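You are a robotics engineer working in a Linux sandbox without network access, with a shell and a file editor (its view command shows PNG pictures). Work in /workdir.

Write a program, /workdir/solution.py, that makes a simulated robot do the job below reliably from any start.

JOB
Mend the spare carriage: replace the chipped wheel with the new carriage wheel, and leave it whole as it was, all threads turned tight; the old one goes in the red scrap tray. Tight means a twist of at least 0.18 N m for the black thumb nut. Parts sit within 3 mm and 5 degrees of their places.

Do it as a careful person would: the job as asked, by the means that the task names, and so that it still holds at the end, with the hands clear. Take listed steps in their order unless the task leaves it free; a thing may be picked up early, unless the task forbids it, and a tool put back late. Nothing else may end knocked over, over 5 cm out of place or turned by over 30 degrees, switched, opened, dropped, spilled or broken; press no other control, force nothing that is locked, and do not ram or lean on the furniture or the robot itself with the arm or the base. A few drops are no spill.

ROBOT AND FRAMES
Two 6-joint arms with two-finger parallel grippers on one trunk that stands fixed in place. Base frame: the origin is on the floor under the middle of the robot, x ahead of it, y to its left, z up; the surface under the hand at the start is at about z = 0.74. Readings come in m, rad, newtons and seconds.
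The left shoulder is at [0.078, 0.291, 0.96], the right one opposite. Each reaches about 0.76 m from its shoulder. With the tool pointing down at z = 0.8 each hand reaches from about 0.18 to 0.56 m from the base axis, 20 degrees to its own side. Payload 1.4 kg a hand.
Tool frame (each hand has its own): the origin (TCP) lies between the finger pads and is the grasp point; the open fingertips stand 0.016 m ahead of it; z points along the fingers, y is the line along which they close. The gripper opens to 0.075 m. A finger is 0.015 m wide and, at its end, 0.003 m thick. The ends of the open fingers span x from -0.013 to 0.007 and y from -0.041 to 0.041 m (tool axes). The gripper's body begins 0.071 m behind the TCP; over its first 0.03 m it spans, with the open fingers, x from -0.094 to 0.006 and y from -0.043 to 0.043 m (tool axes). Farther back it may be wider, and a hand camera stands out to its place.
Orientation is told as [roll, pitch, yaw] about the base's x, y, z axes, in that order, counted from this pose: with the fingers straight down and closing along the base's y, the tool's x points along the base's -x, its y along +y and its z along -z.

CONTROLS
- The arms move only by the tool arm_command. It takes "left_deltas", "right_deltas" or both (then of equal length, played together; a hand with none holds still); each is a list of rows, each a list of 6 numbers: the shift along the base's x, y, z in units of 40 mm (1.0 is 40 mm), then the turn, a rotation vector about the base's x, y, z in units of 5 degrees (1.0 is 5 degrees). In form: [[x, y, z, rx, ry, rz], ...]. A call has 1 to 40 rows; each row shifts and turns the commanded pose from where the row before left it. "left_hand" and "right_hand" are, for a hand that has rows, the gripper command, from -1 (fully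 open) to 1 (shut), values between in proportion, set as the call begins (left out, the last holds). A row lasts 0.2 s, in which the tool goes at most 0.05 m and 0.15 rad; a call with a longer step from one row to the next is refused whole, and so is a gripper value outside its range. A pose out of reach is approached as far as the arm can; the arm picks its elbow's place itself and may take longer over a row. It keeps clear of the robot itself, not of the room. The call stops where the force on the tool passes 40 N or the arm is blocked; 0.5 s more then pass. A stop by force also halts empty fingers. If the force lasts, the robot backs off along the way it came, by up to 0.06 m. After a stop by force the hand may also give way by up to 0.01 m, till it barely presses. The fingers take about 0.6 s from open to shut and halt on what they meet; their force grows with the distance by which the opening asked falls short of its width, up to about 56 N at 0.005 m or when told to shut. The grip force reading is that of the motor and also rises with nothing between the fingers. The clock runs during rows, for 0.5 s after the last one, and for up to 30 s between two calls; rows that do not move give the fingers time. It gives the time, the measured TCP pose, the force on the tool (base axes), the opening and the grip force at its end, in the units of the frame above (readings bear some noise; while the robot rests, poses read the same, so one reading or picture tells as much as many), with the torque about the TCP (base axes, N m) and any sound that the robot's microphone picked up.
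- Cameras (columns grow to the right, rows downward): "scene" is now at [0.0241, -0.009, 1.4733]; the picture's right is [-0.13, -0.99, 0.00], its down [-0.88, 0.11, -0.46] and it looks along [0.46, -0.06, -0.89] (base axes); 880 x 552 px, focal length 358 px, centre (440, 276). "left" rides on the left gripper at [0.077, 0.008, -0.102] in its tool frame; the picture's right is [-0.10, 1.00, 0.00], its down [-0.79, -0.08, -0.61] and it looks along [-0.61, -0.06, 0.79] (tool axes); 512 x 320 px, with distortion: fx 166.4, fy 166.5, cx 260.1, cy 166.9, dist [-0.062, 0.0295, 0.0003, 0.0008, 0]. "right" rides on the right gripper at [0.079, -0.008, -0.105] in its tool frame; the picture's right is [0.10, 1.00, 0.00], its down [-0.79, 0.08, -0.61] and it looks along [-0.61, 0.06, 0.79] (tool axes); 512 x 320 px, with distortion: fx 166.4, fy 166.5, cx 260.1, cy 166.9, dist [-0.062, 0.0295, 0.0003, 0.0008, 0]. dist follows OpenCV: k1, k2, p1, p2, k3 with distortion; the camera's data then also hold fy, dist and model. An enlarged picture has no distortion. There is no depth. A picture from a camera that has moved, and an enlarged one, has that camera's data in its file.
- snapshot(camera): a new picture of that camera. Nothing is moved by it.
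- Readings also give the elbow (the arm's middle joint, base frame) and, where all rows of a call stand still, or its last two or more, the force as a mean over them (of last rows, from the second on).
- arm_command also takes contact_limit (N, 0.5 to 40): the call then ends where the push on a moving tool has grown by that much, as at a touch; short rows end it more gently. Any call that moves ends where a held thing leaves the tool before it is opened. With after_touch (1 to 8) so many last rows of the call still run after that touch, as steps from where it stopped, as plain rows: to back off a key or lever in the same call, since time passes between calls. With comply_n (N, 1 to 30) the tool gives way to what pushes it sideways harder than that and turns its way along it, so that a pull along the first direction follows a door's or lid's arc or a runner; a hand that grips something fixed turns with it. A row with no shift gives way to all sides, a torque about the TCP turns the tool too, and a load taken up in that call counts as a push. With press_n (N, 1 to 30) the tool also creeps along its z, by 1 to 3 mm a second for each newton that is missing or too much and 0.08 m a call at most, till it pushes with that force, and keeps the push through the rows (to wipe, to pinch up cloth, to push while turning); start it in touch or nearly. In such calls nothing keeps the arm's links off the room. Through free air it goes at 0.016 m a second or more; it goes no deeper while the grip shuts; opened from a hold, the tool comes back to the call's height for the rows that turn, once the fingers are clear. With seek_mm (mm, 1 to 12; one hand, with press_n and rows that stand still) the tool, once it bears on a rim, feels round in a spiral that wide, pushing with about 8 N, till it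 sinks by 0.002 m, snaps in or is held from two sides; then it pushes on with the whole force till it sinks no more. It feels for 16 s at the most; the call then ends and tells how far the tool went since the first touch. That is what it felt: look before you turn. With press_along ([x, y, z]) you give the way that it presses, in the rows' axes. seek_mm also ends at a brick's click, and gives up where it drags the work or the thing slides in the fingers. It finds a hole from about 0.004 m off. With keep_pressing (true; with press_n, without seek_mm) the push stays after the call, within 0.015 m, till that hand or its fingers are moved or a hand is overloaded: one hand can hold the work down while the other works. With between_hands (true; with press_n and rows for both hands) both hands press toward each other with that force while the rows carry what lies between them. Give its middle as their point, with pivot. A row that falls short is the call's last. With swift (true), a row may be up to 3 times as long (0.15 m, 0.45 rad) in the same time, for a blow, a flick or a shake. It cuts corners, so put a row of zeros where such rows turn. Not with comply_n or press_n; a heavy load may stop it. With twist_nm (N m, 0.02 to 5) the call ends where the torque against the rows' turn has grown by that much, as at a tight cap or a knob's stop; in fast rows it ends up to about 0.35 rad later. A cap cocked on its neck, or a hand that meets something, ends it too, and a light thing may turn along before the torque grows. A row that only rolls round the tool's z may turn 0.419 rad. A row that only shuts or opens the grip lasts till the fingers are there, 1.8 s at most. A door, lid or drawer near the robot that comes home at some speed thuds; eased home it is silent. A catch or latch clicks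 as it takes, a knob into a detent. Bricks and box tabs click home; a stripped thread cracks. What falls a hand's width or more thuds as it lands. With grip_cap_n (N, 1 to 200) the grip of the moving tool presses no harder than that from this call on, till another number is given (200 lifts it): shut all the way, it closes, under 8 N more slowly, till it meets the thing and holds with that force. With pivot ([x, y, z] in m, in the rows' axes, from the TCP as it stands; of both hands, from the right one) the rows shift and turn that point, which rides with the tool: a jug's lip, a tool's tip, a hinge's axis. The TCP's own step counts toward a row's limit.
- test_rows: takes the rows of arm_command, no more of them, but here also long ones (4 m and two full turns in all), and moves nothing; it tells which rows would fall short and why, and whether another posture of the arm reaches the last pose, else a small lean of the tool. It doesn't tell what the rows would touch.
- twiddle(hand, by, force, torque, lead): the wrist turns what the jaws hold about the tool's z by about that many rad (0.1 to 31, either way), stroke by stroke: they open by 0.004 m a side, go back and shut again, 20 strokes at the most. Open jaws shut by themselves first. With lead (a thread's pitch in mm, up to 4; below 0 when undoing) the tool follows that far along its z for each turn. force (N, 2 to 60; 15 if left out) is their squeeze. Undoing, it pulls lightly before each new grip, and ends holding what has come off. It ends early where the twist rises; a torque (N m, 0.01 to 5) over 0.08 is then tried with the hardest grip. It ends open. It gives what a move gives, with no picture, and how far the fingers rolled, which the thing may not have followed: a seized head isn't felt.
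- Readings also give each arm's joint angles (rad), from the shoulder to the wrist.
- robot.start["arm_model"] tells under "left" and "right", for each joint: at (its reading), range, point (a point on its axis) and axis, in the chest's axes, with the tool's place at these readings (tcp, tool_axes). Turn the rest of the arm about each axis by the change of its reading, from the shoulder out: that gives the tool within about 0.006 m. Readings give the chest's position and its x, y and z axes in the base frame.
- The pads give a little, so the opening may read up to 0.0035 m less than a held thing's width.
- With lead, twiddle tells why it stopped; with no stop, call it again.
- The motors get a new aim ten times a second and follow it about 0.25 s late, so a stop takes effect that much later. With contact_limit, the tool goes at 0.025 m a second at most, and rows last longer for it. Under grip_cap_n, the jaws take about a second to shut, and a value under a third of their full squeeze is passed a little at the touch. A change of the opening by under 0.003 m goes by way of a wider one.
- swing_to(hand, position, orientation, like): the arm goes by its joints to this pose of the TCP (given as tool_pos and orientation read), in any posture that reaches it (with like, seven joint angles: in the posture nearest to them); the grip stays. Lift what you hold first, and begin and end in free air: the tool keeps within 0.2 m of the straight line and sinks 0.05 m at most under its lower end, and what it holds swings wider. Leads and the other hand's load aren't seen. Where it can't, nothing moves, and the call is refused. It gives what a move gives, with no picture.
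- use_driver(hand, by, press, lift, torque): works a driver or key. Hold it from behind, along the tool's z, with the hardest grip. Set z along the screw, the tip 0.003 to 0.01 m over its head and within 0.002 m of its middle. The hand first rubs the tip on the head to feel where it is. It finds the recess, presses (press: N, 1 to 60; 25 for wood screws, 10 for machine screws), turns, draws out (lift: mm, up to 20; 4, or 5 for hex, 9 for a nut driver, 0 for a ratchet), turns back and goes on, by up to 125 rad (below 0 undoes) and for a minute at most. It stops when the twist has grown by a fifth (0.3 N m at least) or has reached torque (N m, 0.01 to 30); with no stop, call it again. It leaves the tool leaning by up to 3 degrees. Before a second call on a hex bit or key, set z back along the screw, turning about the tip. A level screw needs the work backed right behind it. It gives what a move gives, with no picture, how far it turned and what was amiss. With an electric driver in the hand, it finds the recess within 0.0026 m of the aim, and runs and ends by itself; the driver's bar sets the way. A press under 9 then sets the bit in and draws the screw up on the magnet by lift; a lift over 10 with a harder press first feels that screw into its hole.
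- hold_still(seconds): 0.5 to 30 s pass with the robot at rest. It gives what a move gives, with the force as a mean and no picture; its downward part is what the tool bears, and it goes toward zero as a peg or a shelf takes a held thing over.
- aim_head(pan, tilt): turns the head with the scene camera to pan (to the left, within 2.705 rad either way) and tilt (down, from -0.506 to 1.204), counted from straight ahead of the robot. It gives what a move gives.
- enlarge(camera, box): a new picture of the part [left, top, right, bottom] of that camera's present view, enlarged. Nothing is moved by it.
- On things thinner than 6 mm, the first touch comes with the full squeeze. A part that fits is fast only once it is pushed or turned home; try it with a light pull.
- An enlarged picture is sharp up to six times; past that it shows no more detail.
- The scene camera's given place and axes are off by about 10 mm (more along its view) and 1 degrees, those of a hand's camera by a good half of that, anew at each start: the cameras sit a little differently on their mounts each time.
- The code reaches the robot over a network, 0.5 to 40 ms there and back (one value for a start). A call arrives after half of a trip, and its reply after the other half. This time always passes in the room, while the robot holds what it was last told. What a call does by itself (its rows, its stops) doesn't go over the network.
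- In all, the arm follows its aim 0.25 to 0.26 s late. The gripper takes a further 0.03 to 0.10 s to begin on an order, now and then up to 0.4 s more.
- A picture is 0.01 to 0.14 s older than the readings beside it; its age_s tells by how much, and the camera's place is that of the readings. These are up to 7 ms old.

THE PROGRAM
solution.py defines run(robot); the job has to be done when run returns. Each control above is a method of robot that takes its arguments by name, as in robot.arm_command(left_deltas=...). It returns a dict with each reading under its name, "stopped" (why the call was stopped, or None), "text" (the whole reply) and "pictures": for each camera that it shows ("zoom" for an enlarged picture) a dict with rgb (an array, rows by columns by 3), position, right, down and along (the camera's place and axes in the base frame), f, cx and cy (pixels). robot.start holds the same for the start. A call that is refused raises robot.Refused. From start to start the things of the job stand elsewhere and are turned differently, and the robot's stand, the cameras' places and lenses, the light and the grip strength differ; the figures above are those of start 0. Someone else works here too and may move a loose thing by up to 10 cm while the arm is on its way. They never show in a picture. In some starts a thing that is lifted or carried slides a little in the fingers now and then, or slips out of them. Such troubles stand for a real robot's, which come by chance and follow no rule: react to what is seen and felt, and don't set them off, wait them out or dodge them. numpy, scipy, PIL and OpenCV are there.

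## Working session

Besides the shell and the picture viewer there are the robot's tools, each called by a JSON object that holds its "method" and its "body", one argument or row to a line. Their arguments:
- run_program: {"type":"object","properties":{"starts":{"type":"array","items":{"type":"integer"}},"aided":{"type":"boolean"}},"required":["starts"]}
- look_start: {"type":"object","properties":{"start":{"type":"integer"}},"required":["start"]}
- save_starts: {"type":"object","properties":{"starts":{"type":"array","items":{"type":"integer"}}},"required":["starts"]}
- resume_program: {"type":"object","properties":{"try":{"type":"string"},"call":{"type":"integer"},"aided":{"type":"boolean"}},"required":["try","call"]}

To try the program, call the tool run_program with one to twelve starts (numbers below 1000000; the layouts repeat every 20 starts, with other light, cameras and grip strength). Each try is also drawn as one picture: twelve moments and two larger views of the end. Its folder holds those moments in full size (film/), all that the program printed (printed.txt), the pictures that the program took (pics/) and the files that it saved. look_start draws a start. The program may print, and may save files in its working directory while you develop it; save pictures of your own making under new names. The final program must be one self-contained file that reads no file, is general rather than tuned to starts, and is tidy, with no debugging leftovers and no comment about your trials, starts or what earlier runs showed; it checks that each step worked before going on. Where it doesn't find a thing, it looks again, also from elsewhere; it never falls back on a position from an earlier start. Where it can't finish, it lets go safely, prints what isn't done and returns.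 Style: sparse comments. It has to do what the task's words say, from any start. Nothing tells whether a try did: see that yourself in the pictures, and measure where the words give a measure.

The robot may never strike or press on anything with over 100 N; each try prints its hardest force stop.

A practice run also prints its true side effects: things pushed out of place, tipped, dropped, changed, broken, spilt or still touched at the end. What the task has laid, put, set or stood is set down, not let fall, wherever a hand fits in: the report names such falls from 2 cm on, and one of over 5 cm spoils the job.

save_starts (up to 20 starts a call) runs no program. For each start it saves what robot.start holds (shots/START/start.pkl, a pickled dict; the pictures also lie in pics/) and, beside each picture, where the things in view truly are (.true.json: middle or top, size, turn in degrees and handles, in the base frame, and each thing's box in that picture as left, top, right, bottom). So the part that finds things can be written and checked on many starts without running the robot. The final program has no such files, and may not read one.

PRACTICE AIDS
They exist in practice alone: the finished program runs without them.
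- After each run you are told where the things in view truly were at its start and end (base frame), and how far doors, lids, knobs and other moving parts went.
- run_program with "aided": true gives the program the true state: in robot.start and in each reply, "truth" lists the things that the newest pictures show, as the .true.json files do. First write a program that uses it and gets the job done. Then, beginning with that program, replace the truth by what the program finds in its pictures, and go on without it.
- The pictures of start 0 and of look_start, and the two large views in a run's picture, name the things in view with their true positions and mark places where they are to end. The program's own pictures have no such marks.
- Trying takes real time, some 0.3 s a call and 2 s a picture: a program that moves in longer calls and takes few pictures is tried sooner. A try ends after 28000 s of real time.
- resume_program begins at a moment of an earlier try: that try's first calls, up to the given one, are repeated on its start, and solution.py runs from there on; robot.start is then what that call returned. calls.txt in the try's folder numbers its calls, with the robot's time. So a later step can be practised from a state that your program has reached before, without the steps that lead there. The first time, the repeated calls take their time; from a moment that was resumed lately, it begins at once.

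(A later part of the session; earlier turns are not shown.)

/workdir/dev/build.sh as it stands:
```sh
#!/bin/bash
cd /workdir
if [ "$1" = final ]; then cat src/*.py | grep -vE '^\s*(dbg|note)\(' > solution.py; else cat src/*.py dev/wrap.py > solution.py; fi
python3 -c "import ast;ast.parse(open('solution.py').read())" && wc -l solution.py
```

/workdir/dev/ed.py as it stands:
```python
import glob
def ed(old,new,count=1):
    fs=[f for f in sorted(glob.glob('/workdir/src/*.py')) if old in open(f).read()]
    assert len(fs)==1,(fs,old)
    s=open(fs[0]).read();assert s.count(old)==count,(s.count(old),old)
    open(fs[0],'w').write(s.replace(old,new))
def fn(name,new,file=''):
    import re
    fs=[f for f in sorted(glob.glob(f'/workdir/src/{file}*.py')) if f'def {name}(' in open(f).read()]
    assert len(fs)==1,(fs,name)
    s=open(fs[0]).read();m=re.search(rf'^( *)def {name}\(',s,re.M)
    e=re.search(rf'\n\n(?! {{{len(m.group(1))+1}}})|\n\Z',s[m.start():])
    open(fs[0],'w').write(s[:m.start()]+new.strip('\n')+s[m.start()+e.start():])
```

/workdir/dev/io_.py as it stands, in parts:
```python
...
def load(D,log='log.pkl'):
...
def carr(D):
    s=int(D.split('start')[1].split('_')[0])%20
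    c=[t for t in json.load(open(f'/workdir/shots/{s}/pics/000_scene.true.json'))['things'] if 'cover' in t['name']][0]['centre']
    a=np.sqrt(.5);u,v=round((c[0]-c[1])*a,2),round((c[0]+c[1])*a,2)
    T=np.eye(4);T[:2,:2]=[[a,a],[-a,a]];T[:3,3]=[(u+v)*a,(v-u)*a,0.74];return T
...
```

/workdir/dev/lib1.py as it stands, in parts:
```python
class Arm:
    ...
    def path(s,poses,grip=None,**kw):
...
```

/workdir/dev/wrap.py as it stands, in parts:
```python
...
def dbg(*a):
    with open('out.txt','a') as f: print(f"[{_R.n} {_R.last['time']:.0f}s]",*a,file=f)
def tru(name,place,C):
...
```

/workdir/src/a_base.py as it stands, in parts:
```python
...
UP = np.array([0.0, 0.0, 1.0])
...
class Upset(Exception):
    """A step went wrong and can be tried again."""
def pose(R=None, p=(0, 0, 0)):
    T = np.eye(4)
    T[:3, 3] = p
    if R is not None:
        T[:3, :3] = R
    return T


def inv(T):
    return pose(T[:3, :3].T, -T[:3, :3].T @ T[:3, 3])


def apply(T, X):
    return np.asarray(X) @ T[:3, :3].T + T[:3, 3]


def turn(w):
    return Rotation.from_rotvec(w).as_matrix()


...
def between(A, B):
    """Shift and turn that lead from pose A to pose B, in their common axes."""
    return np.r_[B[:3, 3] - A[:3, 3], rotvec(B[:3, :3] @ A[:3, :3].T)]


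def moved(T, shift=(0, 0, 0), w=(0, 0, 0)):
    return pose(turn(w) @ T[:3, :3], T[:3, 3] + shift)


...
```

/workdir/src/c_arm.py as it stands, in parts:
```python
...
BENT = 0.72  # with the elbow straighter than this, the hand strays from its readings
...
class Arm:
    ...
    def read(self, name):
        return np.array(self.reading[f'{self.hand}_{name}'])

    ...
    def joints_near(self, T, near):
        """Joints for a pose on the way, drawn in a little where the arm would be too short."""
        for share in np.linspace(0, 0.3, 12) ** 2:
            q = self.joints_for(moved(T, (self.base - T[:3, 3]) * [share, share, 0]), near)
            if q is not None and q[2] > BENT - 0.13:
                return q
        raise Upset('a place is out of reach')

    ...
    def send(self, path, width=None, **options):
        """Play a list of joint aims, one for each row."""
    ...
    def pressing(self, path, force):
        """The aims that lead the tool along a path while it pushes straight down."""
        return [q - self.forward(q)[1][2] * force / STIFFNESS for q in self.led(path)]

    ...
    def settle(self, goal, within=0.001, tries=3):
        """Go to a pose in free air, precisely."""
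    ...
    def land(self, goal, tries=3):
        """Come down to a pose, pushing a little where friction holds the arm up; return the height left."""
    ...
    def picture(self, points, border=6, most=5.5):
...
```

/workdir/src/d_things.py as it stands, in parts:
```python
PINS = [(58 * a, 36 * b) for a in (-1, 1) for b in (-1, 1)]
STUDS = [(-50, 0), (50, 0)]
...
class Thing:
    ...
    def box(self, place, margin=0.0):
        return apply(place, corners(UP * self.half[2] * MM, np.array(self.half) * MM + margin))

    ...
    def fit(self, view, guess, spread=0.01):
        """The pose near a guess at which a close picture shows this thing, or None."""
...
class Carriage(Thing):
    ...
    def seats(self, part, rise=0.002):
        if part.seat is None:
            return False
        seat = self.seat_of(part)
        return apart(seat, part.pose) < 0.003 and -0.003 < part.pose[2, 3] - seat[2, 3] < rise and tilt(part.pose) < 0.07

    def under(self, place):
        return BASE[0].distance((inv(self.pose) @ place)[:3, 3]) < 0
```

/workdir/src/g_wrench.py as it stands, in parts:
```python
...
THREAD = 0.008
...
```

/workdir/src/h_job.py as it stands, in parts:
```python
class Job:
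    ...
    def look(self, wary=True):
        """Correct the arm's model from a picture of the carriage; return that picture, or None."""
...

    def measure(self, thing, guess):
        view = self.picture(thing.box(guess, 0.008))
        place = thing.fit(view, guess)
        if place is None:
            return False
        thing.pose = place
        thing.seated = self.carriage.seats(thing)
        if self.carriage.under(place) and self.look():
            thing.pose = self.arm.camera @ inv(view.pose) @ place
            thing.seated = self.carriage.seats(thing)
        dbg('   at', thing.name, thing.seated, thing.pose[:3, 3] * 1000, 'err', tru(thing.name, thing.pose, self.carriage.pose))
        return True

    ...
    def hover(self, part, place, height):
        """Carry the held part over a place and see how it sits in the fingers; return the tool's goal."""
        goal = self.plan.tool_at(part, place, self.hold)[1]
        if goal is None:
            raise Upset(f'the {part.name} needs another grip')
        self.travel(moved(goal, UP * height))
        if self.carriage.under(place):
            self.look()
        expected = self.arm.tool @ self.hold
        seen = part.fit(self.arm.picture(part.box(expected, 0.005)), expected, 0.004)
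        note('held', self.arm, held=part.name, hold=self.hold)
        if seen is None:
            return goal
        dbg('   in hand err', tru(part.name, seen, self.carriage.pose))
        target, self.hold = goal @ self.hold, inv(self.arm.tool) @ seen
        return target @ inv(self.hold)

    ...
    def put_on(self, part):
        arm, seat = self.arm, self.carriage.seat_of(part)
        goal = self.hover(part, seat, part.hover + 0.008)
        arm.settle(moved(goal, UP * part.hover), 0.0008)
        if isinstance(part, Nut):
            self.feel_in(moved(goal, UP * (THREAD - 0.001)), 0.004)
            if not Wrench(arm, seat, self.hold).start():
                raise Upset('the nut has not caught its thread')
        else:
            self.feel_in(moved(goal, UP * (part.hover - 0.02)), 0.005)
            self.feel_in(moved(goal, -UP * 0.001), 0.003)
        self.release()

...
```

```bash
cd /workdir && python3 - <<'E'
exec(open('dev/ed.py').read())
ed("q[2] > BENT - 0.13","q[2] > BENT - 0.04")
fn('measure','''
    def measure(self, thing, guess):
        if self.carriage.under(guess):
            self.look()
        place = thing.fit(self.picture(thing.box(guess, 0.008)), guess)
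        if place is None:
            return False
        thing.pose = place
        thing.seated = self.carriage.seats(thing)
        dbg('   at', thing.name, thing.seated, thing.pose[:3, 3] * 1000, 'err', tru(thing.name, thing.pose, self.carriage.pose))
        return True
''')
fn('feel_in','''
    def rub(self, centre, radius):
        """Press the held part down lightly and lead it round in a spiral, so that it finds its pin."""
        arm = self.arm
        spiral = [turn(UP * 0.8 * k) @ [radius * min(k + 6, 8 * (30 - k)) / 30, 0, 0] for k in range(31)]
        arm.send(arm.pressing([arm.joints_near(moved(centre, shift), arm.q) for shift in spiral], 3))

    def feel_in(self, goal, within):
        """Lower the held part to a goal, feeling round where it stands on a tip."""
        for radius in (0.003, 0.007, None):
            short = self.arm.land(goal, 1)
            dbg('   in', between(goal, self.arm.tool)[:3] * 1000, self.arm.read('contact_force'))
            if short < within:
                return short
            if radius:
                self.rub(moved(goal, UP * short), radius)
        raise Upset(f'the {self.held.name} does not go on')
''')
ed('''            self.feel_in(moved(goal, UP * (THREAD - 0.001)), 0.004)
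''','''            short = self.feel_in(moved(goal, UP * (THREAD - 0.001)), 0.004)
            self.rub(moved(goal, UP * (THREAD - 0.001 + short)), 0.0035)
''')
E
bash dev/build.sh; cat dev/wrap.py; cat dev/c19.py; cat dev/c17.py
```

```text
1388 solution.py

import pickle as _pk, time as _tm
np.set_printoptions(precision=1,suppress=True,linewidth=200)
class _Log:
    def __init__(s,r):
        s._r=r;s.start=r.start;s.Refused=r.Refused;s.log=[];s.n=0;s.last=r.start;s.truth=r.start.get('truth',[])
        _pk.dump(dict(r.start),open('start.pkl','wb'))
    def __getattr__(s,name):
        def f(**kw):
            r=getattr(s._r,name)(**kw);s.n+=1
            if 'left_tool_pos' in r:s.last=r
            s.truth=r.get('truth',[])
            e={k:v for k,v in r.items() if k in('text','truth','stopped')}
            e['pictures']={c:{k:v for k,v in p.items() if k!='rgb'} for c,p in r['pictures'].items()}
            s.log.append((s.n,name,kw,e,{k:v for k,v in s.last.items() if k not in('pictures','text','truth')}))
            ex=[x for x in r['text'].split('\n') if not x.startswith(('left_','right_','time','chest','head','left joints','right joints','taken','stops so far')) and 'times; it has' not in x]
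            if ex or r['stopped']: dbg('   TEXT',name,ex,r['stopped'])
            return r
        return f
_R=None
def dbg(*a):
    with open('out.txt','a') as f: print(f"[{_R.n} {_R.last['time']:.0f}s]",*a,file=f)
def tru(name,place,C):
    key={'new wheel':'carriage wheel'}.get(name,name);h={'thumb nut':.0083,'collar':.0045,'cover plate':.015,'scrap tray':.015}.get(name,.007)
    T=[t for t in _R.truth if key in t['name'] and 'centre' in t]
    c=[t for t in _R.start.get('truth',[]) if 'cover' in t['name']]
    if not T or not c: return None
    c=c[0]['centre'];a=np.sqrt(.5);u,v=round((c[0]-c[1])*a,2),round((c[0]+c[1])*a,2)
    p=apply(spun(-np.pi/4,[(u+v)*a,(v-u)*a,.74])@inv(C)@place,UP*h)
    t=min(T,key=lambda t:np.linalg.norm(p-t['centre']))
    return f"{((p-t['centre'])*1000).round(1)} tilt {t['tilt']}"
_N=[]
def note(tag,A,**k): _N.append(dict(n=_R.n,tag=tag,tool=A.tool,mount=A.mount,width=A.width,hand=A.hand,**k))
_run=run
def run(robot):
    global _R
    _R=_Log(robot)
    try: _run(_R)
    except Exception:
        import traceback;dbg(traceback.format_exc());raise
    finally: _pk.dump(_R.log,open('log.pkl','wb'));_pk.dump(_N,open('notes.pkl','wb'))
exec(open('dev/lib.py').read())
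import collections
S=collections.defaultdict(list)
for D in sorted(glob.glob(f'runs/{sys.argv[1]}_*')):
    if not os.path.exists(D+'/log.pkl'): continue
    O=open(D+'/out.txt').read().split('\n');L=pickle.load(open(D+'/log.pkl','rb'));C=carr(D)
    for i,l in enumerate(O):
        if '  in [' in l and '  in [' not in O[i-1]:
            nm=[x for x in O[:i] if '  fit ' in x][-1].split('fit ')[1][:5];j=i;sh=[]
            while '  in [' in O[j]: sh.append(np.array(O[j].split('[')[2].split(']')[0].split(),float));j+=1
            k=int(l.split()[0][1:]);last=L[k-1][4];p=np.array(last['left_tool_pos'])
            T=[t for t in L[k-1][3].get('truth') or [] if {'new w':'carriage w'}.get(nm,nm) in t['name']]
            stuck=sum(s[2]>5 for s in sh)
            S[nm].append(stuck)
            if stuck and T:
                t=min(T,key=lambda t:np.linalg.norm(p-t['centre']));c=apply(inv(C),t['centre'])*1000
                print(D[5:8],D[14:],nm[:3],'x%d'%stuck,c[:2].round().astype(int),(C[:3,:3].T@sh[0])[:2].round(1),end='; ')
print()
for k,v in S.items(): print(k,np.bincount(v))
exec(open('/workdir/dev/c2.py').read().split("if __name__")[0])
ims=[]
for a in sys.argv[1:]:
  D,ns=a.split(':');N={n['n']:n for n in noted('/workdir/runs/'+D)}
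  for k in ns.split(','):
    n=N[int(k)];v=handview(n);nut=Nut();g=n['tool']@n['hold']
    p=nut.fit(v,g,.004);T=inv(v.pose)@p
    X,u,nn,s=v.edges(nut.model,T);off,w=v.search(u,nn,s,2)
    im=cv2.resize(np.clip(255*(v.rgb/255.)**.6,0,255).astype(np.uint8),None,fx=2,fy=2,interpolation=cv2.INTER_CUBIC)
    for uu,o,ww in zip(u,off,w): cv2.circle(im,tuple(int(a) for a in (uu*2+.5).round()),1,(0,255,0) if abs(o)<1.2 and ww>.5 else (255,255,0) if abs(o)<1.2 else (255,0,0),-1)
    ims.append(label(im[100:540,260:760],f'{D} {k} lean {np.pi-tilt(n["tool"]):.2f}'))
tile(ims,3)
```

```bash
cd /workdir && cat dev/c3.py dev/c4.py dev/c18.py dev/c2.py; for d in runs/016_*; do grep -h -B1 -A3 'in hand err' $d/out.txt | grep -A3 'fit collar' | sed 's/  */ /g' | cut -c1-90 | grep -v '^--' | head -8; done | head -40
```

```text
exec(open('/workdir/dev/c2.py').read().split("if __name__")[0])
import re
H={'thumb nut':.0083,'collar':.0045,'cover plate':.015,'scrap tray':.015}
CL={'thumb nut':Nut,'collar':Collar,'cover plate':Cover,'scrap tray':Tray,'new wheel':Wheel,'chipped wheel':ChippedWheel}
def cases(D):
    if not os.path.exists(D+'/notes.pkl'): return []
    N={n['n']:n for n in noted(D)};out=[]
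    L=open(D+'/out.txt').read().split('\n')
    looks={int(l.split()[0][1:]):np.array(l.split('look')[1].split('[')[1].strip(' ]').split(),float)/1000 for l in L if '  look ' in l}
    C=[n['C'] for n in N.values() if 'C' in n][0]
    for l in L:
        m=re.search(r'\[(\d+) .*  fit ([a-z ]+) ([\d.]+)',l)
        if not m or int(m[1]) not in N: continue
        k,name=int(m[1]),m[2];n=N[k];v=View(n['pic']);v.pose=n['tool']@n['mount']
        if n['tag']=='held': g=n['tool']@n['hold']
        elif name=='scrap tray': g=n['tray']
        else: g=min((p[1] for p in n['parts'] if p[0]==name),key=lambda T:np.linalg.norm(v.pixel(apply(inv(v.pose),T[:3,3]))-v.size/2))
        cam=None
        if k+1 in looks: cam=moved(n['tool'],looks[k+1][:3],looks[k+1][3:])@n['mount']
        elif k-1 in looks: cam=v.pose
        T=[t for t in n['truth'] or [] if {'new wheel':'carriage wheel'}.get(name,name) in t['name'] and 'centre' in t]
        tr=[apply(inv(cam if cam is not None else v.pose)@C@inv(carr(D)),t['centre']) for t in T]
        out.append(dict(n=n,name=name,g=g,tr=tr,exact=cam is not None,q=float(m[3]),id=(D.split('/')[-1],k)))
    return out
if __name__=='__main__':
    A=[]
    for D in sorted(glob.glob('/workdir/runs/01[0-9]_*')):
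        try: A+=cases(D)
        except Exception as e: print(D,repr(e))
    pickle.dump(A,open('/tmp/cases.pkl','wb'))
    for name in CL: print(name,sum(a['name']==name for a in A),sum(a['name']==name and a['exact'] for a in A))
exec(open('/workdir/dev/c3.py').read().split("\nif __name__")[0])
A=[a for a in pickle.load(open('/tmp/cases.pkl','rb')) if a['name']=='thumb nut']
def err(a,v,place):
    p=apply(inv(v.pose)@place,UP*H.get(a['name'],.007))
    return min((v.pose[:3,:3]@(p-t) for t in a['tr']),key=np.linalg.norm)*1000 if a['tr'] else np.full(3,np.nan)
Q=[]
def dbg(*a): Q.append(a[2])
def ev(tag,model,A=A,thing=None):
    R=[]
    for a in A:
        if 'v' not in a: a['v']=handview(a['n'])
        v=a['v'];t=thing or Nut()
        if model: t.model=model
        p=t.fit(v,a['g'],.004 if a['n']['tag']=='held' else .01)
        v.channels=None
        e=err(a,v,p) if p is not None else np.full(3,np.nan)
        R.append((Q[-1],*e,a['exact'],a['n']['tag']=='held',np.linalg.norm(err(a,v,a['g']))))
    R=np.array(R);there=R[:,6]<14
    for nm,m in (('held',R[:,5]>0),('free',R[:,5]==0)):
        m=m&there;e=R[m&(R[:,4]>0),1:4];xy=np.linalg.norm(e[:,:2],axis=1)
        print(tag,nm,'q',np.percentile(R[m,0],[0,2,10,50]),'xy',np.nanpercentile(xy,[50,90,98,100]) if len(e) else 0,'z',np.nanpercentile(e[:,2],[0,5,50,95,100]) if len(e) else 0,'none',np.isnan(R[m,1]).sum())
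    print('   absent',R[~there,0])
    return R
if __name__=='__main__':
    ev('old',None)
    ev('top',[disc(0,0,13.1,0,3,'b',1),disc(0,0,13.9,3,15,'s',1),disc(0,0,13.7,15,15,'t')])
    ev('both',[disc(0,0,13.1,0,3,'b',1),disc(0,0,13.9,3,15,'os',1),disc(0,0,13.7,15,15,'t')])
    ims=[]
    for a in A[::31]:
        ims.append(np.clip(255*(a['n']['pic']['rgb'][40:300,126:386]/255.)**.6,0,255).astype(np.uint8))
    tile([cv2.resize(i,None,fx=1.5,fy=1.5,interpolation=cv2.INTER_CUBIC) for i in ims],4)
exec(open('/workdir/dev/c4.py').read().split("\nif __name__")[0])
B=[]
for a in A:
    a['v']=v=handview(a['n']);p=Nut().fit(v,a['g'],.004 if a['n']['tag']=='held' else .01);v.channels=None
    if p is not None and a['tr'] and (a['n']['tag']=='held' or a['exact']) and (not a['exact'] or np.linalg.norm(err(a,v,p))<5):
        d=v.pose[:3,3]-p[:3,3];a['p']=p;a['d']=d/np.linalg.norm(d);a['el']=np.degrees(np.arcsin(a['d'][2]));B.append(a)
held=np.array([a['n']['tag']=='held' for a in B]);el=np.array([a['el'] for a in B]);ex=np.array([a['exact'] for a in B])
G=[held&(el<33),held&(el>=33)&(el<41),held&(el>=41),~held&(el<42),~held&(el>=42)]
print([(g.sum(),(g&ex).sum()) for g in G])
def mk(x): return [disc(0,0,x[0],0,3,'b',1),disc(0,0,x[1],3,x[3],'s',1),disc(0,0,x[2],x[3],x[3],'n'),Dome(0,0,x[6],x[4],x[5])]
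_s=Solid.samples
def smp(s,eye):
    if s.edges=='n':
        m=((eye[:2]-s.P)*s.N).sum(1)>0;return np.c_[s.P,np.full(len(m),s.z[1])][m],np.c_[-s.N[:,1],s.N[:,0],0*m][m]
    return _s(s,eye)
Solid.samples=smp
def score(model,show=False):
    R=[]
    for a in B:
        v=a['v'];T=inv(v.pose)@a['p'];T,q=refine([(v,model)],T,inv(v.pose)@a['g'],[.01]*3+[.003,.003,.2],(4,3,2,2))
        R.append((q,err(a,v,v.pose@T)@a['d']))
    R=np.array(R)
    if show: print('q',[round(R[g,0].mean(),2) for g in G],'bias',[round(R[g&ex,1].mean(),2) for g in G],'sd',[round(R[g&ex,1].std(),2) for g in G])
    return np.mean([R[g,0].mean()-.03*(R[g&ex,1]**2).mean() for g in G])
score(Nut().model,1)
x=np.array([13.1,13.9,13.7,15,13.7,2,15]);b=score(mk(x),1)
for st in (.2,.1,.1,.05):
    for i in range(7):
        for sg in (1,-1):
            ok=False
            while True:
                y=x.copy();y[i]+=sg*st*(3 if i==5 else 1);s=score(mk(y))
                if s<=b: break
                x,b,ok=y,s,True
            if ok: break
    print(x,b)
score(mk(x),1)
exec(open('/workdir/dev/lib.py').read())
def handview(n):
    v=View(n['pic']);v.pose=n['tool']@n['mount'];w=n['width'];M=n['mount']
    for side in (-1, 1):
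        rim = apply(inv(M), finger_points(w, side))
        root = apply(inv(M), [(x, side * (w / 2 + y), -0.06) for x in (0.007, -0.07) for y in (0.002, 0.026)])
        v.hide(rim[1:6]);v.hide(np.vstack([rim[[0, 1, 5, 6]], root]))
    v.hide(apply(inv(M), corners([-0.044, 0, -0.068], [0.05, 0.06, 0.008])))
    return v
if __name__=='__main__':
  ims=[]
  for D,k,i in (('013_start11',59,1),('013_start0',286,1),('013_start0',310,1),('013_start11',339,1),('013_start13',59,1),('013_start19',306,1)):
    N={n['n']:n for n in noted('/workdir/runs/'+D)};n=N[k];v=handview(n)
    nut=Nut()
    g=n['parts'][i][1] if n['tag']=='pic' else n['tool']@n['hold']
    prior=inv(v.pose)@g
    T,q=locate(v,nut.model,prior,[.01]*3+[.003,.003,.2],60,[moved(prior,prior[:3,3]*k) for k in (-.08,-.04,0,.04,.08)])
    X,u,nn,s=v.edges(nut.model,T);off,w=v.search(u,nn,s,2)
    im=v.rgb.copy()
    for uu,o,ww in zip(u,off,w): cv2.circle(im,tuple(int(a) for a in uu.round()),1,(0,255,0) if abs(o)<1.2 and ww>.5 else (255,255,0) if abs(o)<1.2 else (255,0,0),-1)
    print(D,k,n['tag'],q,im.shape,v.f)
    ims.append(label(im,f'{D} {k} {q:.2f}'))
  tile(ims,3)
[118 315s] fit collar 0.96 [-0.1 -0. 0.1 0.1 0. 0. ] True
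[118 315s] in hand err [-0.5 3.9 -1. ] tilt 0
[119 317s] down [-1.4 0.1 1. ] [-0.1 0.2 -0.3]
[123 321s] fit collar 0.95 [ 0.1 -0. 0.7 -0. -0.1 1.1] True
[123 321s] at collar False [418.6 216.1 740.6] err [-1. 3.4 1.1] tilt 0
[134 341s] fit collar 1.0 [ 0.3 -0.1 0.1 0.2 -0. 0. ] True
[134 341s] in hand err [-2.4 5.3 -1.3] tilt 0
[135 343s] down [-0.6 -1.3 0.4] [-0.4 0.1 0.4]
[123 324s] fit collar 0.92 [ 0.1 -0.1 0.6 -0.2 -0.2 -0. ] True
[123 324s] in hand err [0.5 1.9 0. ] tilt 0
[124 326s] down [-3.5 0.3 0.9] [-1.2 0.2 2.2]
[128 330s] fit collar 0.97 [ 0.3 -1.3 0.6 0.1 -0.3 0.2] True
[128 330s] at collar False [480.6 155.1 740.4] err [ 0.7 -0.1 0.9] tilt 0
[139 352s] fit collar 1.0 [-0.1 -0.1 0.1 0.1 -0.3 -0. ] True
[139 352s] in hand err [-4.2 2.6 -2. ] tilt 1
[140 354s] down [-2.8 -1.7 0.5] [-0.6 -0.5 0.9]
[201 440s] fit collar 1.0 [ 0.9 0.2 -0.5 -0.1 -0.2 -0. ] True
[201 440s] in hand err [-4.3 3.6 -4.3] tilt 0
[202 442s] down [-1.4 -1.8 0.4] [ 0.4 -0.4 -0.1]
[206 445s] fit collar 0.97 [ 0.2 -0.1 -3.1 0.1 0. -0.5] True
[206 445s] at collar False [414.7 406.1 736.3] err [-4.3 2.4 -3.2] tilt 0
[216 466s] fit collar 1.0 [ 1.1 0. -0.4 0.7 -0.1 -0. ] True
[216 466s] in hand err [-4.4 4. -3.9] tilt 1
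[218 468s] down [-2.8 -0.7 -2.8] [ 0.3 -0.7 0.4]
[145 354s] fit collar 1.0 [-0.3 -0. 0.5 0. -0.2 -0. ] True
[145 354s] in hand err [-2.9 -0.4 -1. ] tilt 0
[146 356s] down [-0.4 -1.2 0.4] [ 0.2 0.1 -0.1]
[150 360s] fit collar 0.9 [-0.3 -0.7 -0.4 0.4 -0.5 0.1] True
[150 360s] at collar False [371.2 354.2 739. ] err [-1.6 -0.3 -0.5] tilt 0
[160 379s] fit collar 1.0 [-0.2 -0. 0.5 0.3 -0.5 -0. ] True
[160 379s] in hand err [-3.3 1.2 -2. ] tilt 0
[161 381s] down [-1.5 -1.6 0. ] [-0.4 -0.8 0.6]
[180 420s] fit collar 0.95 [ 0.2 -0.1 0.3 -0.1 -0.1 0. ] True
[180 420s] in hand err [ 1. -0.1 -0.4] tilt 0
[182 423s] down [-1.5 0.2 -0.1] [-1.1 0.7 3.9]
[186 427s] fit collar 0.91 [0.7 0.4 0.4 0.1 0. 0.3] True
[186 427s] at collar False [327.2 152.6 739.3] err [ 0.7 -0.6 -0.2] tilt 0
[197 448s] fit collar 1.0 [-0.2 0.2 0.6 -0.8 -0.6 0. ] True
[197 448s] in hand err [-0.9 -2.5 1. ] tilt 0
[199 451s] down [-0.7 0.7 1.5] [-1.2 1.6 3.3]
```

```bash
cd /workdir && cat dev/lib.py | head -40; cat > dev/c20.py <<'E'
exec(open('dev/lib.py').read())
np.set_printoptions(precision=1,suppress=True)
want=sys.argv[2]
R=[]
for D in sorted(glob.glob(f'runs/{sys.argv[1]}_*')):
    if not os.path.exists(D+'/log.pkl'): continue
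    O=open(D+'/out.txt').read().split('\n');L=pickle.load(open(D+'/log.pkl','rb'));C=carr(D)
    for i,l in enumerate(O):
        if '  in [' in l and 'in hand err' in O[i-1]:
            nm=[x for x in O[:i] if '  fit ' in x][-1].split('fit ')[1][:5]
            if nm!=want: continue
            k=int(l.split()[0][1:]);k0=int(O[i-1].split()[0][1:])
            e=np.array(O[i-1].split('[')[2].split(']')[0].split(),float)
            sh=np.array(l.split('[')[2].split(']')[0].split(),float)
            def tp(k):
                p=np.array(L[k-1][4]['left_tool_pos'])
                T=[t for t in L[k-1][3].get('truth') or [] if {'new w':'carriage w'}.get(nm,nm) in t['name']]
                if not T: return np.full(3,np.nan)
                c=apply(inv(C),min(T,key=lambda t:np.linalg.norm(p-t['centre']))['centre'])*1000
                s=min(STUDS+PINS+[(0,0)],key=lambda s:np.linalg.norm(c[:2]-s));return c-[*s,0]
            ks=max(j for j in range(k0+1,k+1) if len(L[j-1][2].get('left_deltas',[]))>=9)
            e=C[:3,:3].T@e;sh=C[:3,:3].T@sh
            R.append(np.r_[e[:2],tp(ks)[:2],tp(k)[:2],sh])
            if len(sys.argv)>3: print(D[5:8],D[14:],'fit',e[:2],'settled',ks-k0,tp(ks),'landed',tp(k),'belief',sh)
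R=np.array(R);m=R[:,-1]>5
for n,g in (('ok',~m),('stuck',m)): print(n,g.sum(),np.nanmean(R[g],0),np.nanstd(R[g],0))
E
python3 dev/c20.py '01[346]' colla v | sed 's/  */ /g'
```

```text
import sys,os
sys.path.insert(0,'/workdir/dev')
for f in sorted(os.listdir('/workdir/src')):
    if f.endswith('.py'): exec(compile(open('/workdir/src/'+f).read(),'/workdir/src/'+f,'exec'))
from io_ import *
np.set_printoptions(precision=2,suppress=True,linewidth=200)
class Fake:
    def __init__(s,D): s.start=pickle.load(open(D+'/start.pkl','rb'))
def dbg(*a): pass
def tru(*a): return []
def draw(v,model,T,col=(0,255,0),im=None,k=1):
    im=cv2.resize(v.rgb,None,fx=k,fy=k,interpolation=cv2.INTER_CUBIC) if im is None else im
    for u in v.edges(model,T)[1]:
        x,y=((u+.5)*k-.5).round().astype(int); im[y,x]=col
    return im
def noted(D):
    P={p['n']:p for p in load(D)};out=[]
    for n in pickle.load(open(D+'/notes.pkl','rb')):
        if n['n'] in P: out.append({**P[n['n']],**n,'D':D})
    return out
def label(im,t):
    im=im.copy();cv2.putText(im,str(t),(3,14),0,.5,(255,255,0),1);return im
def truth0(D,name):
    s=int(D.split('start')[1].split('_')[0])%20
    T=[t for f in glob.glob(f'/workdir/shots/{s}/pics/*.true.json') for t in json.load(open(f))['things']]
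    T+=[t for l in pickle.load(open(D+'/log.pkl','rb'))[:12] for t in l[3].get('truth') or []]
    return [t for t in T if name in t['name'] and 'centre' in t]
WH=[(.267,.101),(.494,.24),(.36,.083),(.326,.105),(.298,.206),(.514,.128),(.4,.453),(.487,.193),(.512,.232),(.343,-.082),(.332,.212),(.501,.233),(.543,.288),(.516,.215),(.534,.115),(.239,.166),(.358,.354),(.387,.157),(.278,.152),(.483,.242)]
TR=[(.578,-.086),(.656,-.028),(.566,.308),(.644,.051),(.564,-.027),(.665,-.065),(.724,.088),(.61,-.019),(.655,.023),(.585,.078),(.591,-.052),(.588,-.114),(.717,.083),(.584,-.149),(.594,-.13),(.544,.137),(.666,.028),(.701,-.002),(.711,.029),(.553,-.092)]
def lay(D): return int(D.split('start')[1].split('_')[0])%20
def note(*a,**k): pass
013 0 fit [-0.6 -0.1] settled 2 [-0.2 -0.5 84. ] landed [-0.2 -0.5 63. ] belief [-0.6 -0.8 -2.2]
013 0 fit [0.4 0.6] settled 1 [ 0.1 -1.2 85. ] landed [ 0.1 -1.2 66. ] belief [ 0.2 -1.1 0.2]
013 11 fit [-0. -0.3] settled 3 [-0.7 -0.5 85. ] landed [-0.7 -0.5 65. ] belief [-0.1 -0.8 -0.7]
013 11 fit [ 0.3 -0.3] settled 3 [ 0.3 -0.5 84. ] landed [ 0.3 -0.5 64. ] belief [ 0. -0.4 -1.1]
013 12 fit [-0.6 0.8] settled 3 [ 1.2 -1.5 83. ] landed [-0.9 -0.8 63. ] belief [-0.8 0.1 -1.8]
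013 12 fit [-0.1 0.8] settled 2 [ 0.1 -0.8 85. ] landed [-0.6 -0.1 64. ] belief [-1.1 -0. -1.6]
013 13 fit [0.1 0.7] settled 3 [ 0. -1.2 84. ] landed [ 0. -1.2 67. ] belief [-0.6 0.4 1.2]
013 13 fit [0.8 0.6] settled 2 [-0.4 -1.2 86. ] landed [-0.4 -1.2 67. ] belief [0. 1.1 0.8]
013 14 fit [0.1 0.2] settled 3 [ 0. -2.6 84. ] landed [ 1.4 -2.6 74. ] belief [0.5 0.9 8.7]
013 14 fit [0.1 0.9] settled 3 [-1.1 -1.9 84. ] landed [ 0.3 -1.9 74. ] belief [0.9 0.5 8.4]
013 16 fit [0.3 0.7] settled 3 [-0.2 -1. 83. ] landed [-0.2 -1. 65. ] belief [-0.4 -0.4 -0.3]
013 16 fit [0.4 0.2] settled 2 [-0.6 -1. 85. ] landed [ 0.1 -0.3 65. ] belief [ 0.4 -0.1 0. ]
013 17 fit [1.1 0.4] settled 3 [ 0. -1.7 85. ] landed [ 2.1 -1. 74. ] belief [2.2 1.1 9. ]
013 17 fit [0.7 1. ] settled 3 [-0.4 -1.7 84. ] landed [ 1. -1.7 74. ] belief [1.2 0.5 8.2]
013 19 fit [-0.8 -0.1] settled 3 [-0.9 0.2 83. ] landed [ 1.9 -1.2 74. ] belief [ 1.1 -0.9 9. ]
013 19 fit [0.1 0.6] settled 3 [-1.3 -1.2 87. ] landed [-0.6 -0.5 65. ] belief [-0.3 0.1 -0.9]
013 5 fit [0.2 0.5] settled 3 [ 0. 0.2 86. ] landed [-1.4 0.2 64. ] belief [-0.6 0.2 -1.5]
013 5 fit [0.4 1.1] settled 3 [-0.4 -1.2 86. ] landed [-0.4 -1.2 65. ] belief [-0.1 0.4 -0.8]
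013 9 fit [0.1 0.9] settled 3 [-0.7 -1.9 82. ] landed [ 0.7 -1.9 74. ] belief [ 0.1 -0.9 8.9]
013 9 fit [-0.4 0.8] settled 3 [-0.7 -1.9 83. ] landed [ 0.7 -1.9 74. ] belief [0.3 0.4 7.6]
013 9 fit [0.6 1. ] settled 2 [ 0.3 -1.9 85. ] landed [ 1. -1.2 74. ] belief [1.2 0.5 8.4]
016 0 fit [0.6 0.7] settled 3 [-0.2 -1.9 83. ] landed [ 0.5 -1.2 74. ] belief [0.4 1.2 8. ]
016 0 fit [0.1 0.8] settled 3 [ 0.8 -0.5 85. ] landed [ 0.1 -1.2 66. ] belief [0.5 0.4 0. ]
016 11 fit [-0.3 0.8] settled 3 [ 0. -1.2 85. ] landed [-0.7 -0.5 63. ] belief [-0.8 0.3 -2.5]
016 11 fit [0.4 1. ] settled 3 [ 0.3 -1.9 84. ] landed [ 0.3 -1.9 74. ] belief [ 0.1 -1.1 8.6]
016 13 fit [-0.3 0.8] settled 1 [ 0. -1.2 85. ] landed [ 7.1 -1.2 75. ] belief [5.7 0.6 9.1]
016 13 fit [-0.4 0.7] settled 3 [ 0.7 -0.5 86. ] landed [-0.7 -0.5 64. ] belief [-0.6 -0.8 -1.1]
016 13 fit [1. 0.6] settled 3 [-1.8 -1.2 85. ] landed [-1.8 -1.2 74. ] belief [-1. 0.3 8.8]
016 18 fit [0.6 0.7] settled 3 [ 0.5 -1.7 84. ] landed [ 1.2 -1. 74. ] belief [ 1.3 -0.7 8.8]
016 18 fit [0.5 0.6] settled 3 [-1.3 -1.7 86. ] landed [ 0.1 -0.3 66. ] belief [0.4 0.3 0.7]
016 21 fit [-0.7 0.7] settled 3 [ 0.7 0.4 84. ] landed [-0.7 0.4 62. ] belief [-1.6 -0.3 -2.9]
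016 21 fit [0. 0.1] settled 1 [-0.4 -1.7 85. ] landed [ 1.7 -1. 74. ] belief [ 2.3 -0.1 8.3]
016 23 fit [-1.1 0.2] settled 3 [ 1.2 1.3 86. ] landed [-0.9 0.6 63. ] belief [-0.8 -1.5 -1.9]
016 23 fit [ 0.1 -0.1] settled 3 [ 1.5 -0.8 85. ] landed [ 0.1 -0.8 67. ] belief [-0.6 1.4 0.9]
016 28 fit [0.8 0.5] settled 3 [ 0.5 -3.1 84. ] landed [ 1.2 -2.4 74. ] belief [0.6 0.4 8.6]
016 28 fit [0.7 0.4] settled 1 [-1.6 -1. 84. ] landed [-0.9 -0.3 65. ] belief [-0.2 -0.2 -0.1]
016 28 fit [0.6 0.8] settled 3 [ 0.1 -1.7 84. ] landed [-0.6 -1. 66. ] belief [-0.4 -0.4 0.9]
016 6 fit [0.3 1.1] settled 2 [-0.9 -0.8 84. ] landed [ 0.5 -0.8 64. ] belief [ 0.4 -0.1 -0.8]
016 6 fit [-0. 0.8] settled 2 [ 0.1 -0.8 86. ] landed [ 0.1 -0.8 64. ] belief [ 0.1 -0.1 -1.2]
ok 24 [ 0.1 0.5 -0. -0.8 -0.3 -0.6 -0.3 -0.1 -0.7] [0.5 0.4 0.8 0.7 0.5 0.5 0.5 0.6 1.1]
stuck 15 [ 0.3 0.6 -0.3 -1.7 1.3 -1.6 1.1 0.2 8.6] [0.5 0.3 0.6 0.7 1.8 0.5 1.5 0.7 0.4]
```

```bash
cd /workdir && cat dev/c15.py; python3 dev/c15.py '01[36]' | cut -c1-150
```

```text
exec(open('dev/lib.py').read())
import re,collections
E=collections.defaultdict(list)
for D in sorted(glob.glob(f'runs/{sys.argv[1]}_*')):
    O=open(D+'/out.txt').read().split('\n');R=spun(np.pi/4)[:3,:3];h=[];s=[]
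    for i,l in enumerate(O):
        if ' err [' in l:
            e=R@np.array(l.split(' err [')[1].split(']')[0].split(),float)
            if np.linalg.norm(e)>4: continue
            if 'in hand' in l and ' look ' in O[i-2]: E['held '+O[i-1].split('fit ')[1][:5]].append(e);h.append(e)
            elif ' look ' in O[i-1] and 'True' in l: E['seat '+l.split(' at ')[1][:5]].append(e);s.append(e)
    if h: print(D[-7:],np.mean(h,0),np.std(h,0),np.mean(s,0))
for k,v in sorted(E.items()): print(k,len(v),np.mean(v,0),np.std(v,0))
_start0 [-0.24  0.22  0.44] [0.44 0.43 0.42] [ 0.01 -0.    0.66]
start11 [ 0.14 -0.03  0.24] [0.41 0.24 0.37] [-0.03 -0.27  0.82]
start12 [-0.11  0.43  0.2 ] [0.22 0.42 0.3 ] [0.1  0.04 0.55]
start13 [0.37 0.55 0.05] [0.33 0.48 0.44] [ 0.36 -0.09  0.28]
start14 [0.45 0.39 0.09] [0.49 0.37 0.42] [ 0.31 -0.06  0.59]
start16 [-0.    0.72  0.23] [0.59 0.29 0.63] [ 0.1  -0.02  0.51]
start17 [0.44 0.58 0.13] [0.41 0.38 0.44] [0.38 0.19 0.32]
start19 [-0.06  0.24  0.03] [0.38 0.31 0.47] [-0.08  0.01  0.47]
_start5 [0.11 0.39 0.32] [0.49 0.43 0.31] [ 0.16 -0.01  0.51]
_start9 [-0.02  0.53  0.39] [0.38 0.68 0.42] [0.06 0.06 0.58]
_start0 [0.09 0.66 0.42] [0.24 0.3  0.54] [-0.06  0.2   0.61]
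start11 [-0.12  0.54  0.42] [0.65 0.45 0.46] [-0.04  0.09  0.71]
start13 [0.06 0.34 0.23] [0.82 0.37 0.41] [-0.01 -0.01  0.54]
start18 [-0.07  0.4   0.3 ] [0.53 0.34 0.57] [ 0.08 -0.22  0.67]
start21 [-1.39 -0.03  1.26] [0.97 0.33 0.81] [0.01 0.09 0.46]
start23 [-0.22  0.39  0.32] [0.39 0.39 0.33] [0.19 0.04 0.53]
start28 [0.32 0.32 0.37] [0.37 0.53 0.53] [-0.17  0.03  0.49]
_start6 [-0.05  0.64  0.2 ] [0.31 0.34 0.61] [0.51 0.02 0.55]
held colla 39 [0.15 0.58 0.17] [0.5  0.38 0.34]
held cover 18 [ 0.13  0.23 -0.24] [0.38 0.41 0.56]
held new w 18 [-0.12 -0.16  0.46] [0.33 0.27 0.37]
held thumb 52 [-0.29  0.51  0.64] [0.9  0.41 0.61]
seat chipp 19 [-0.15 -0.28  0.41] [0.34 0.25 0.2 ]
seat colla 76 [0.2  0.12 0.57] [0.45 0.46 0.29]
seat cover 37 [ 0.24  0.13 -0.03] [0.31 0.38 0.28]
seat new w 18 [-0.13 -0.38  0.56] [0.27 0.32 0.25]
seat thumb 81 [ 0.09 -0.07  0.84] [0.51 0.35 0.5 ]
```

```bash
cd /workdir && python3 - <<'E'
exec(open('dev/ed.py').read())
ed('''        if self.carriage.under(place):
            self.look()
''','''        if self.carriage.under(place):
            self.arm.settle(moved(goal, UP * height), tries=1)
            self.look()
''')
E
bash dev/build.sh
```

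```text
1389 solution.py
```

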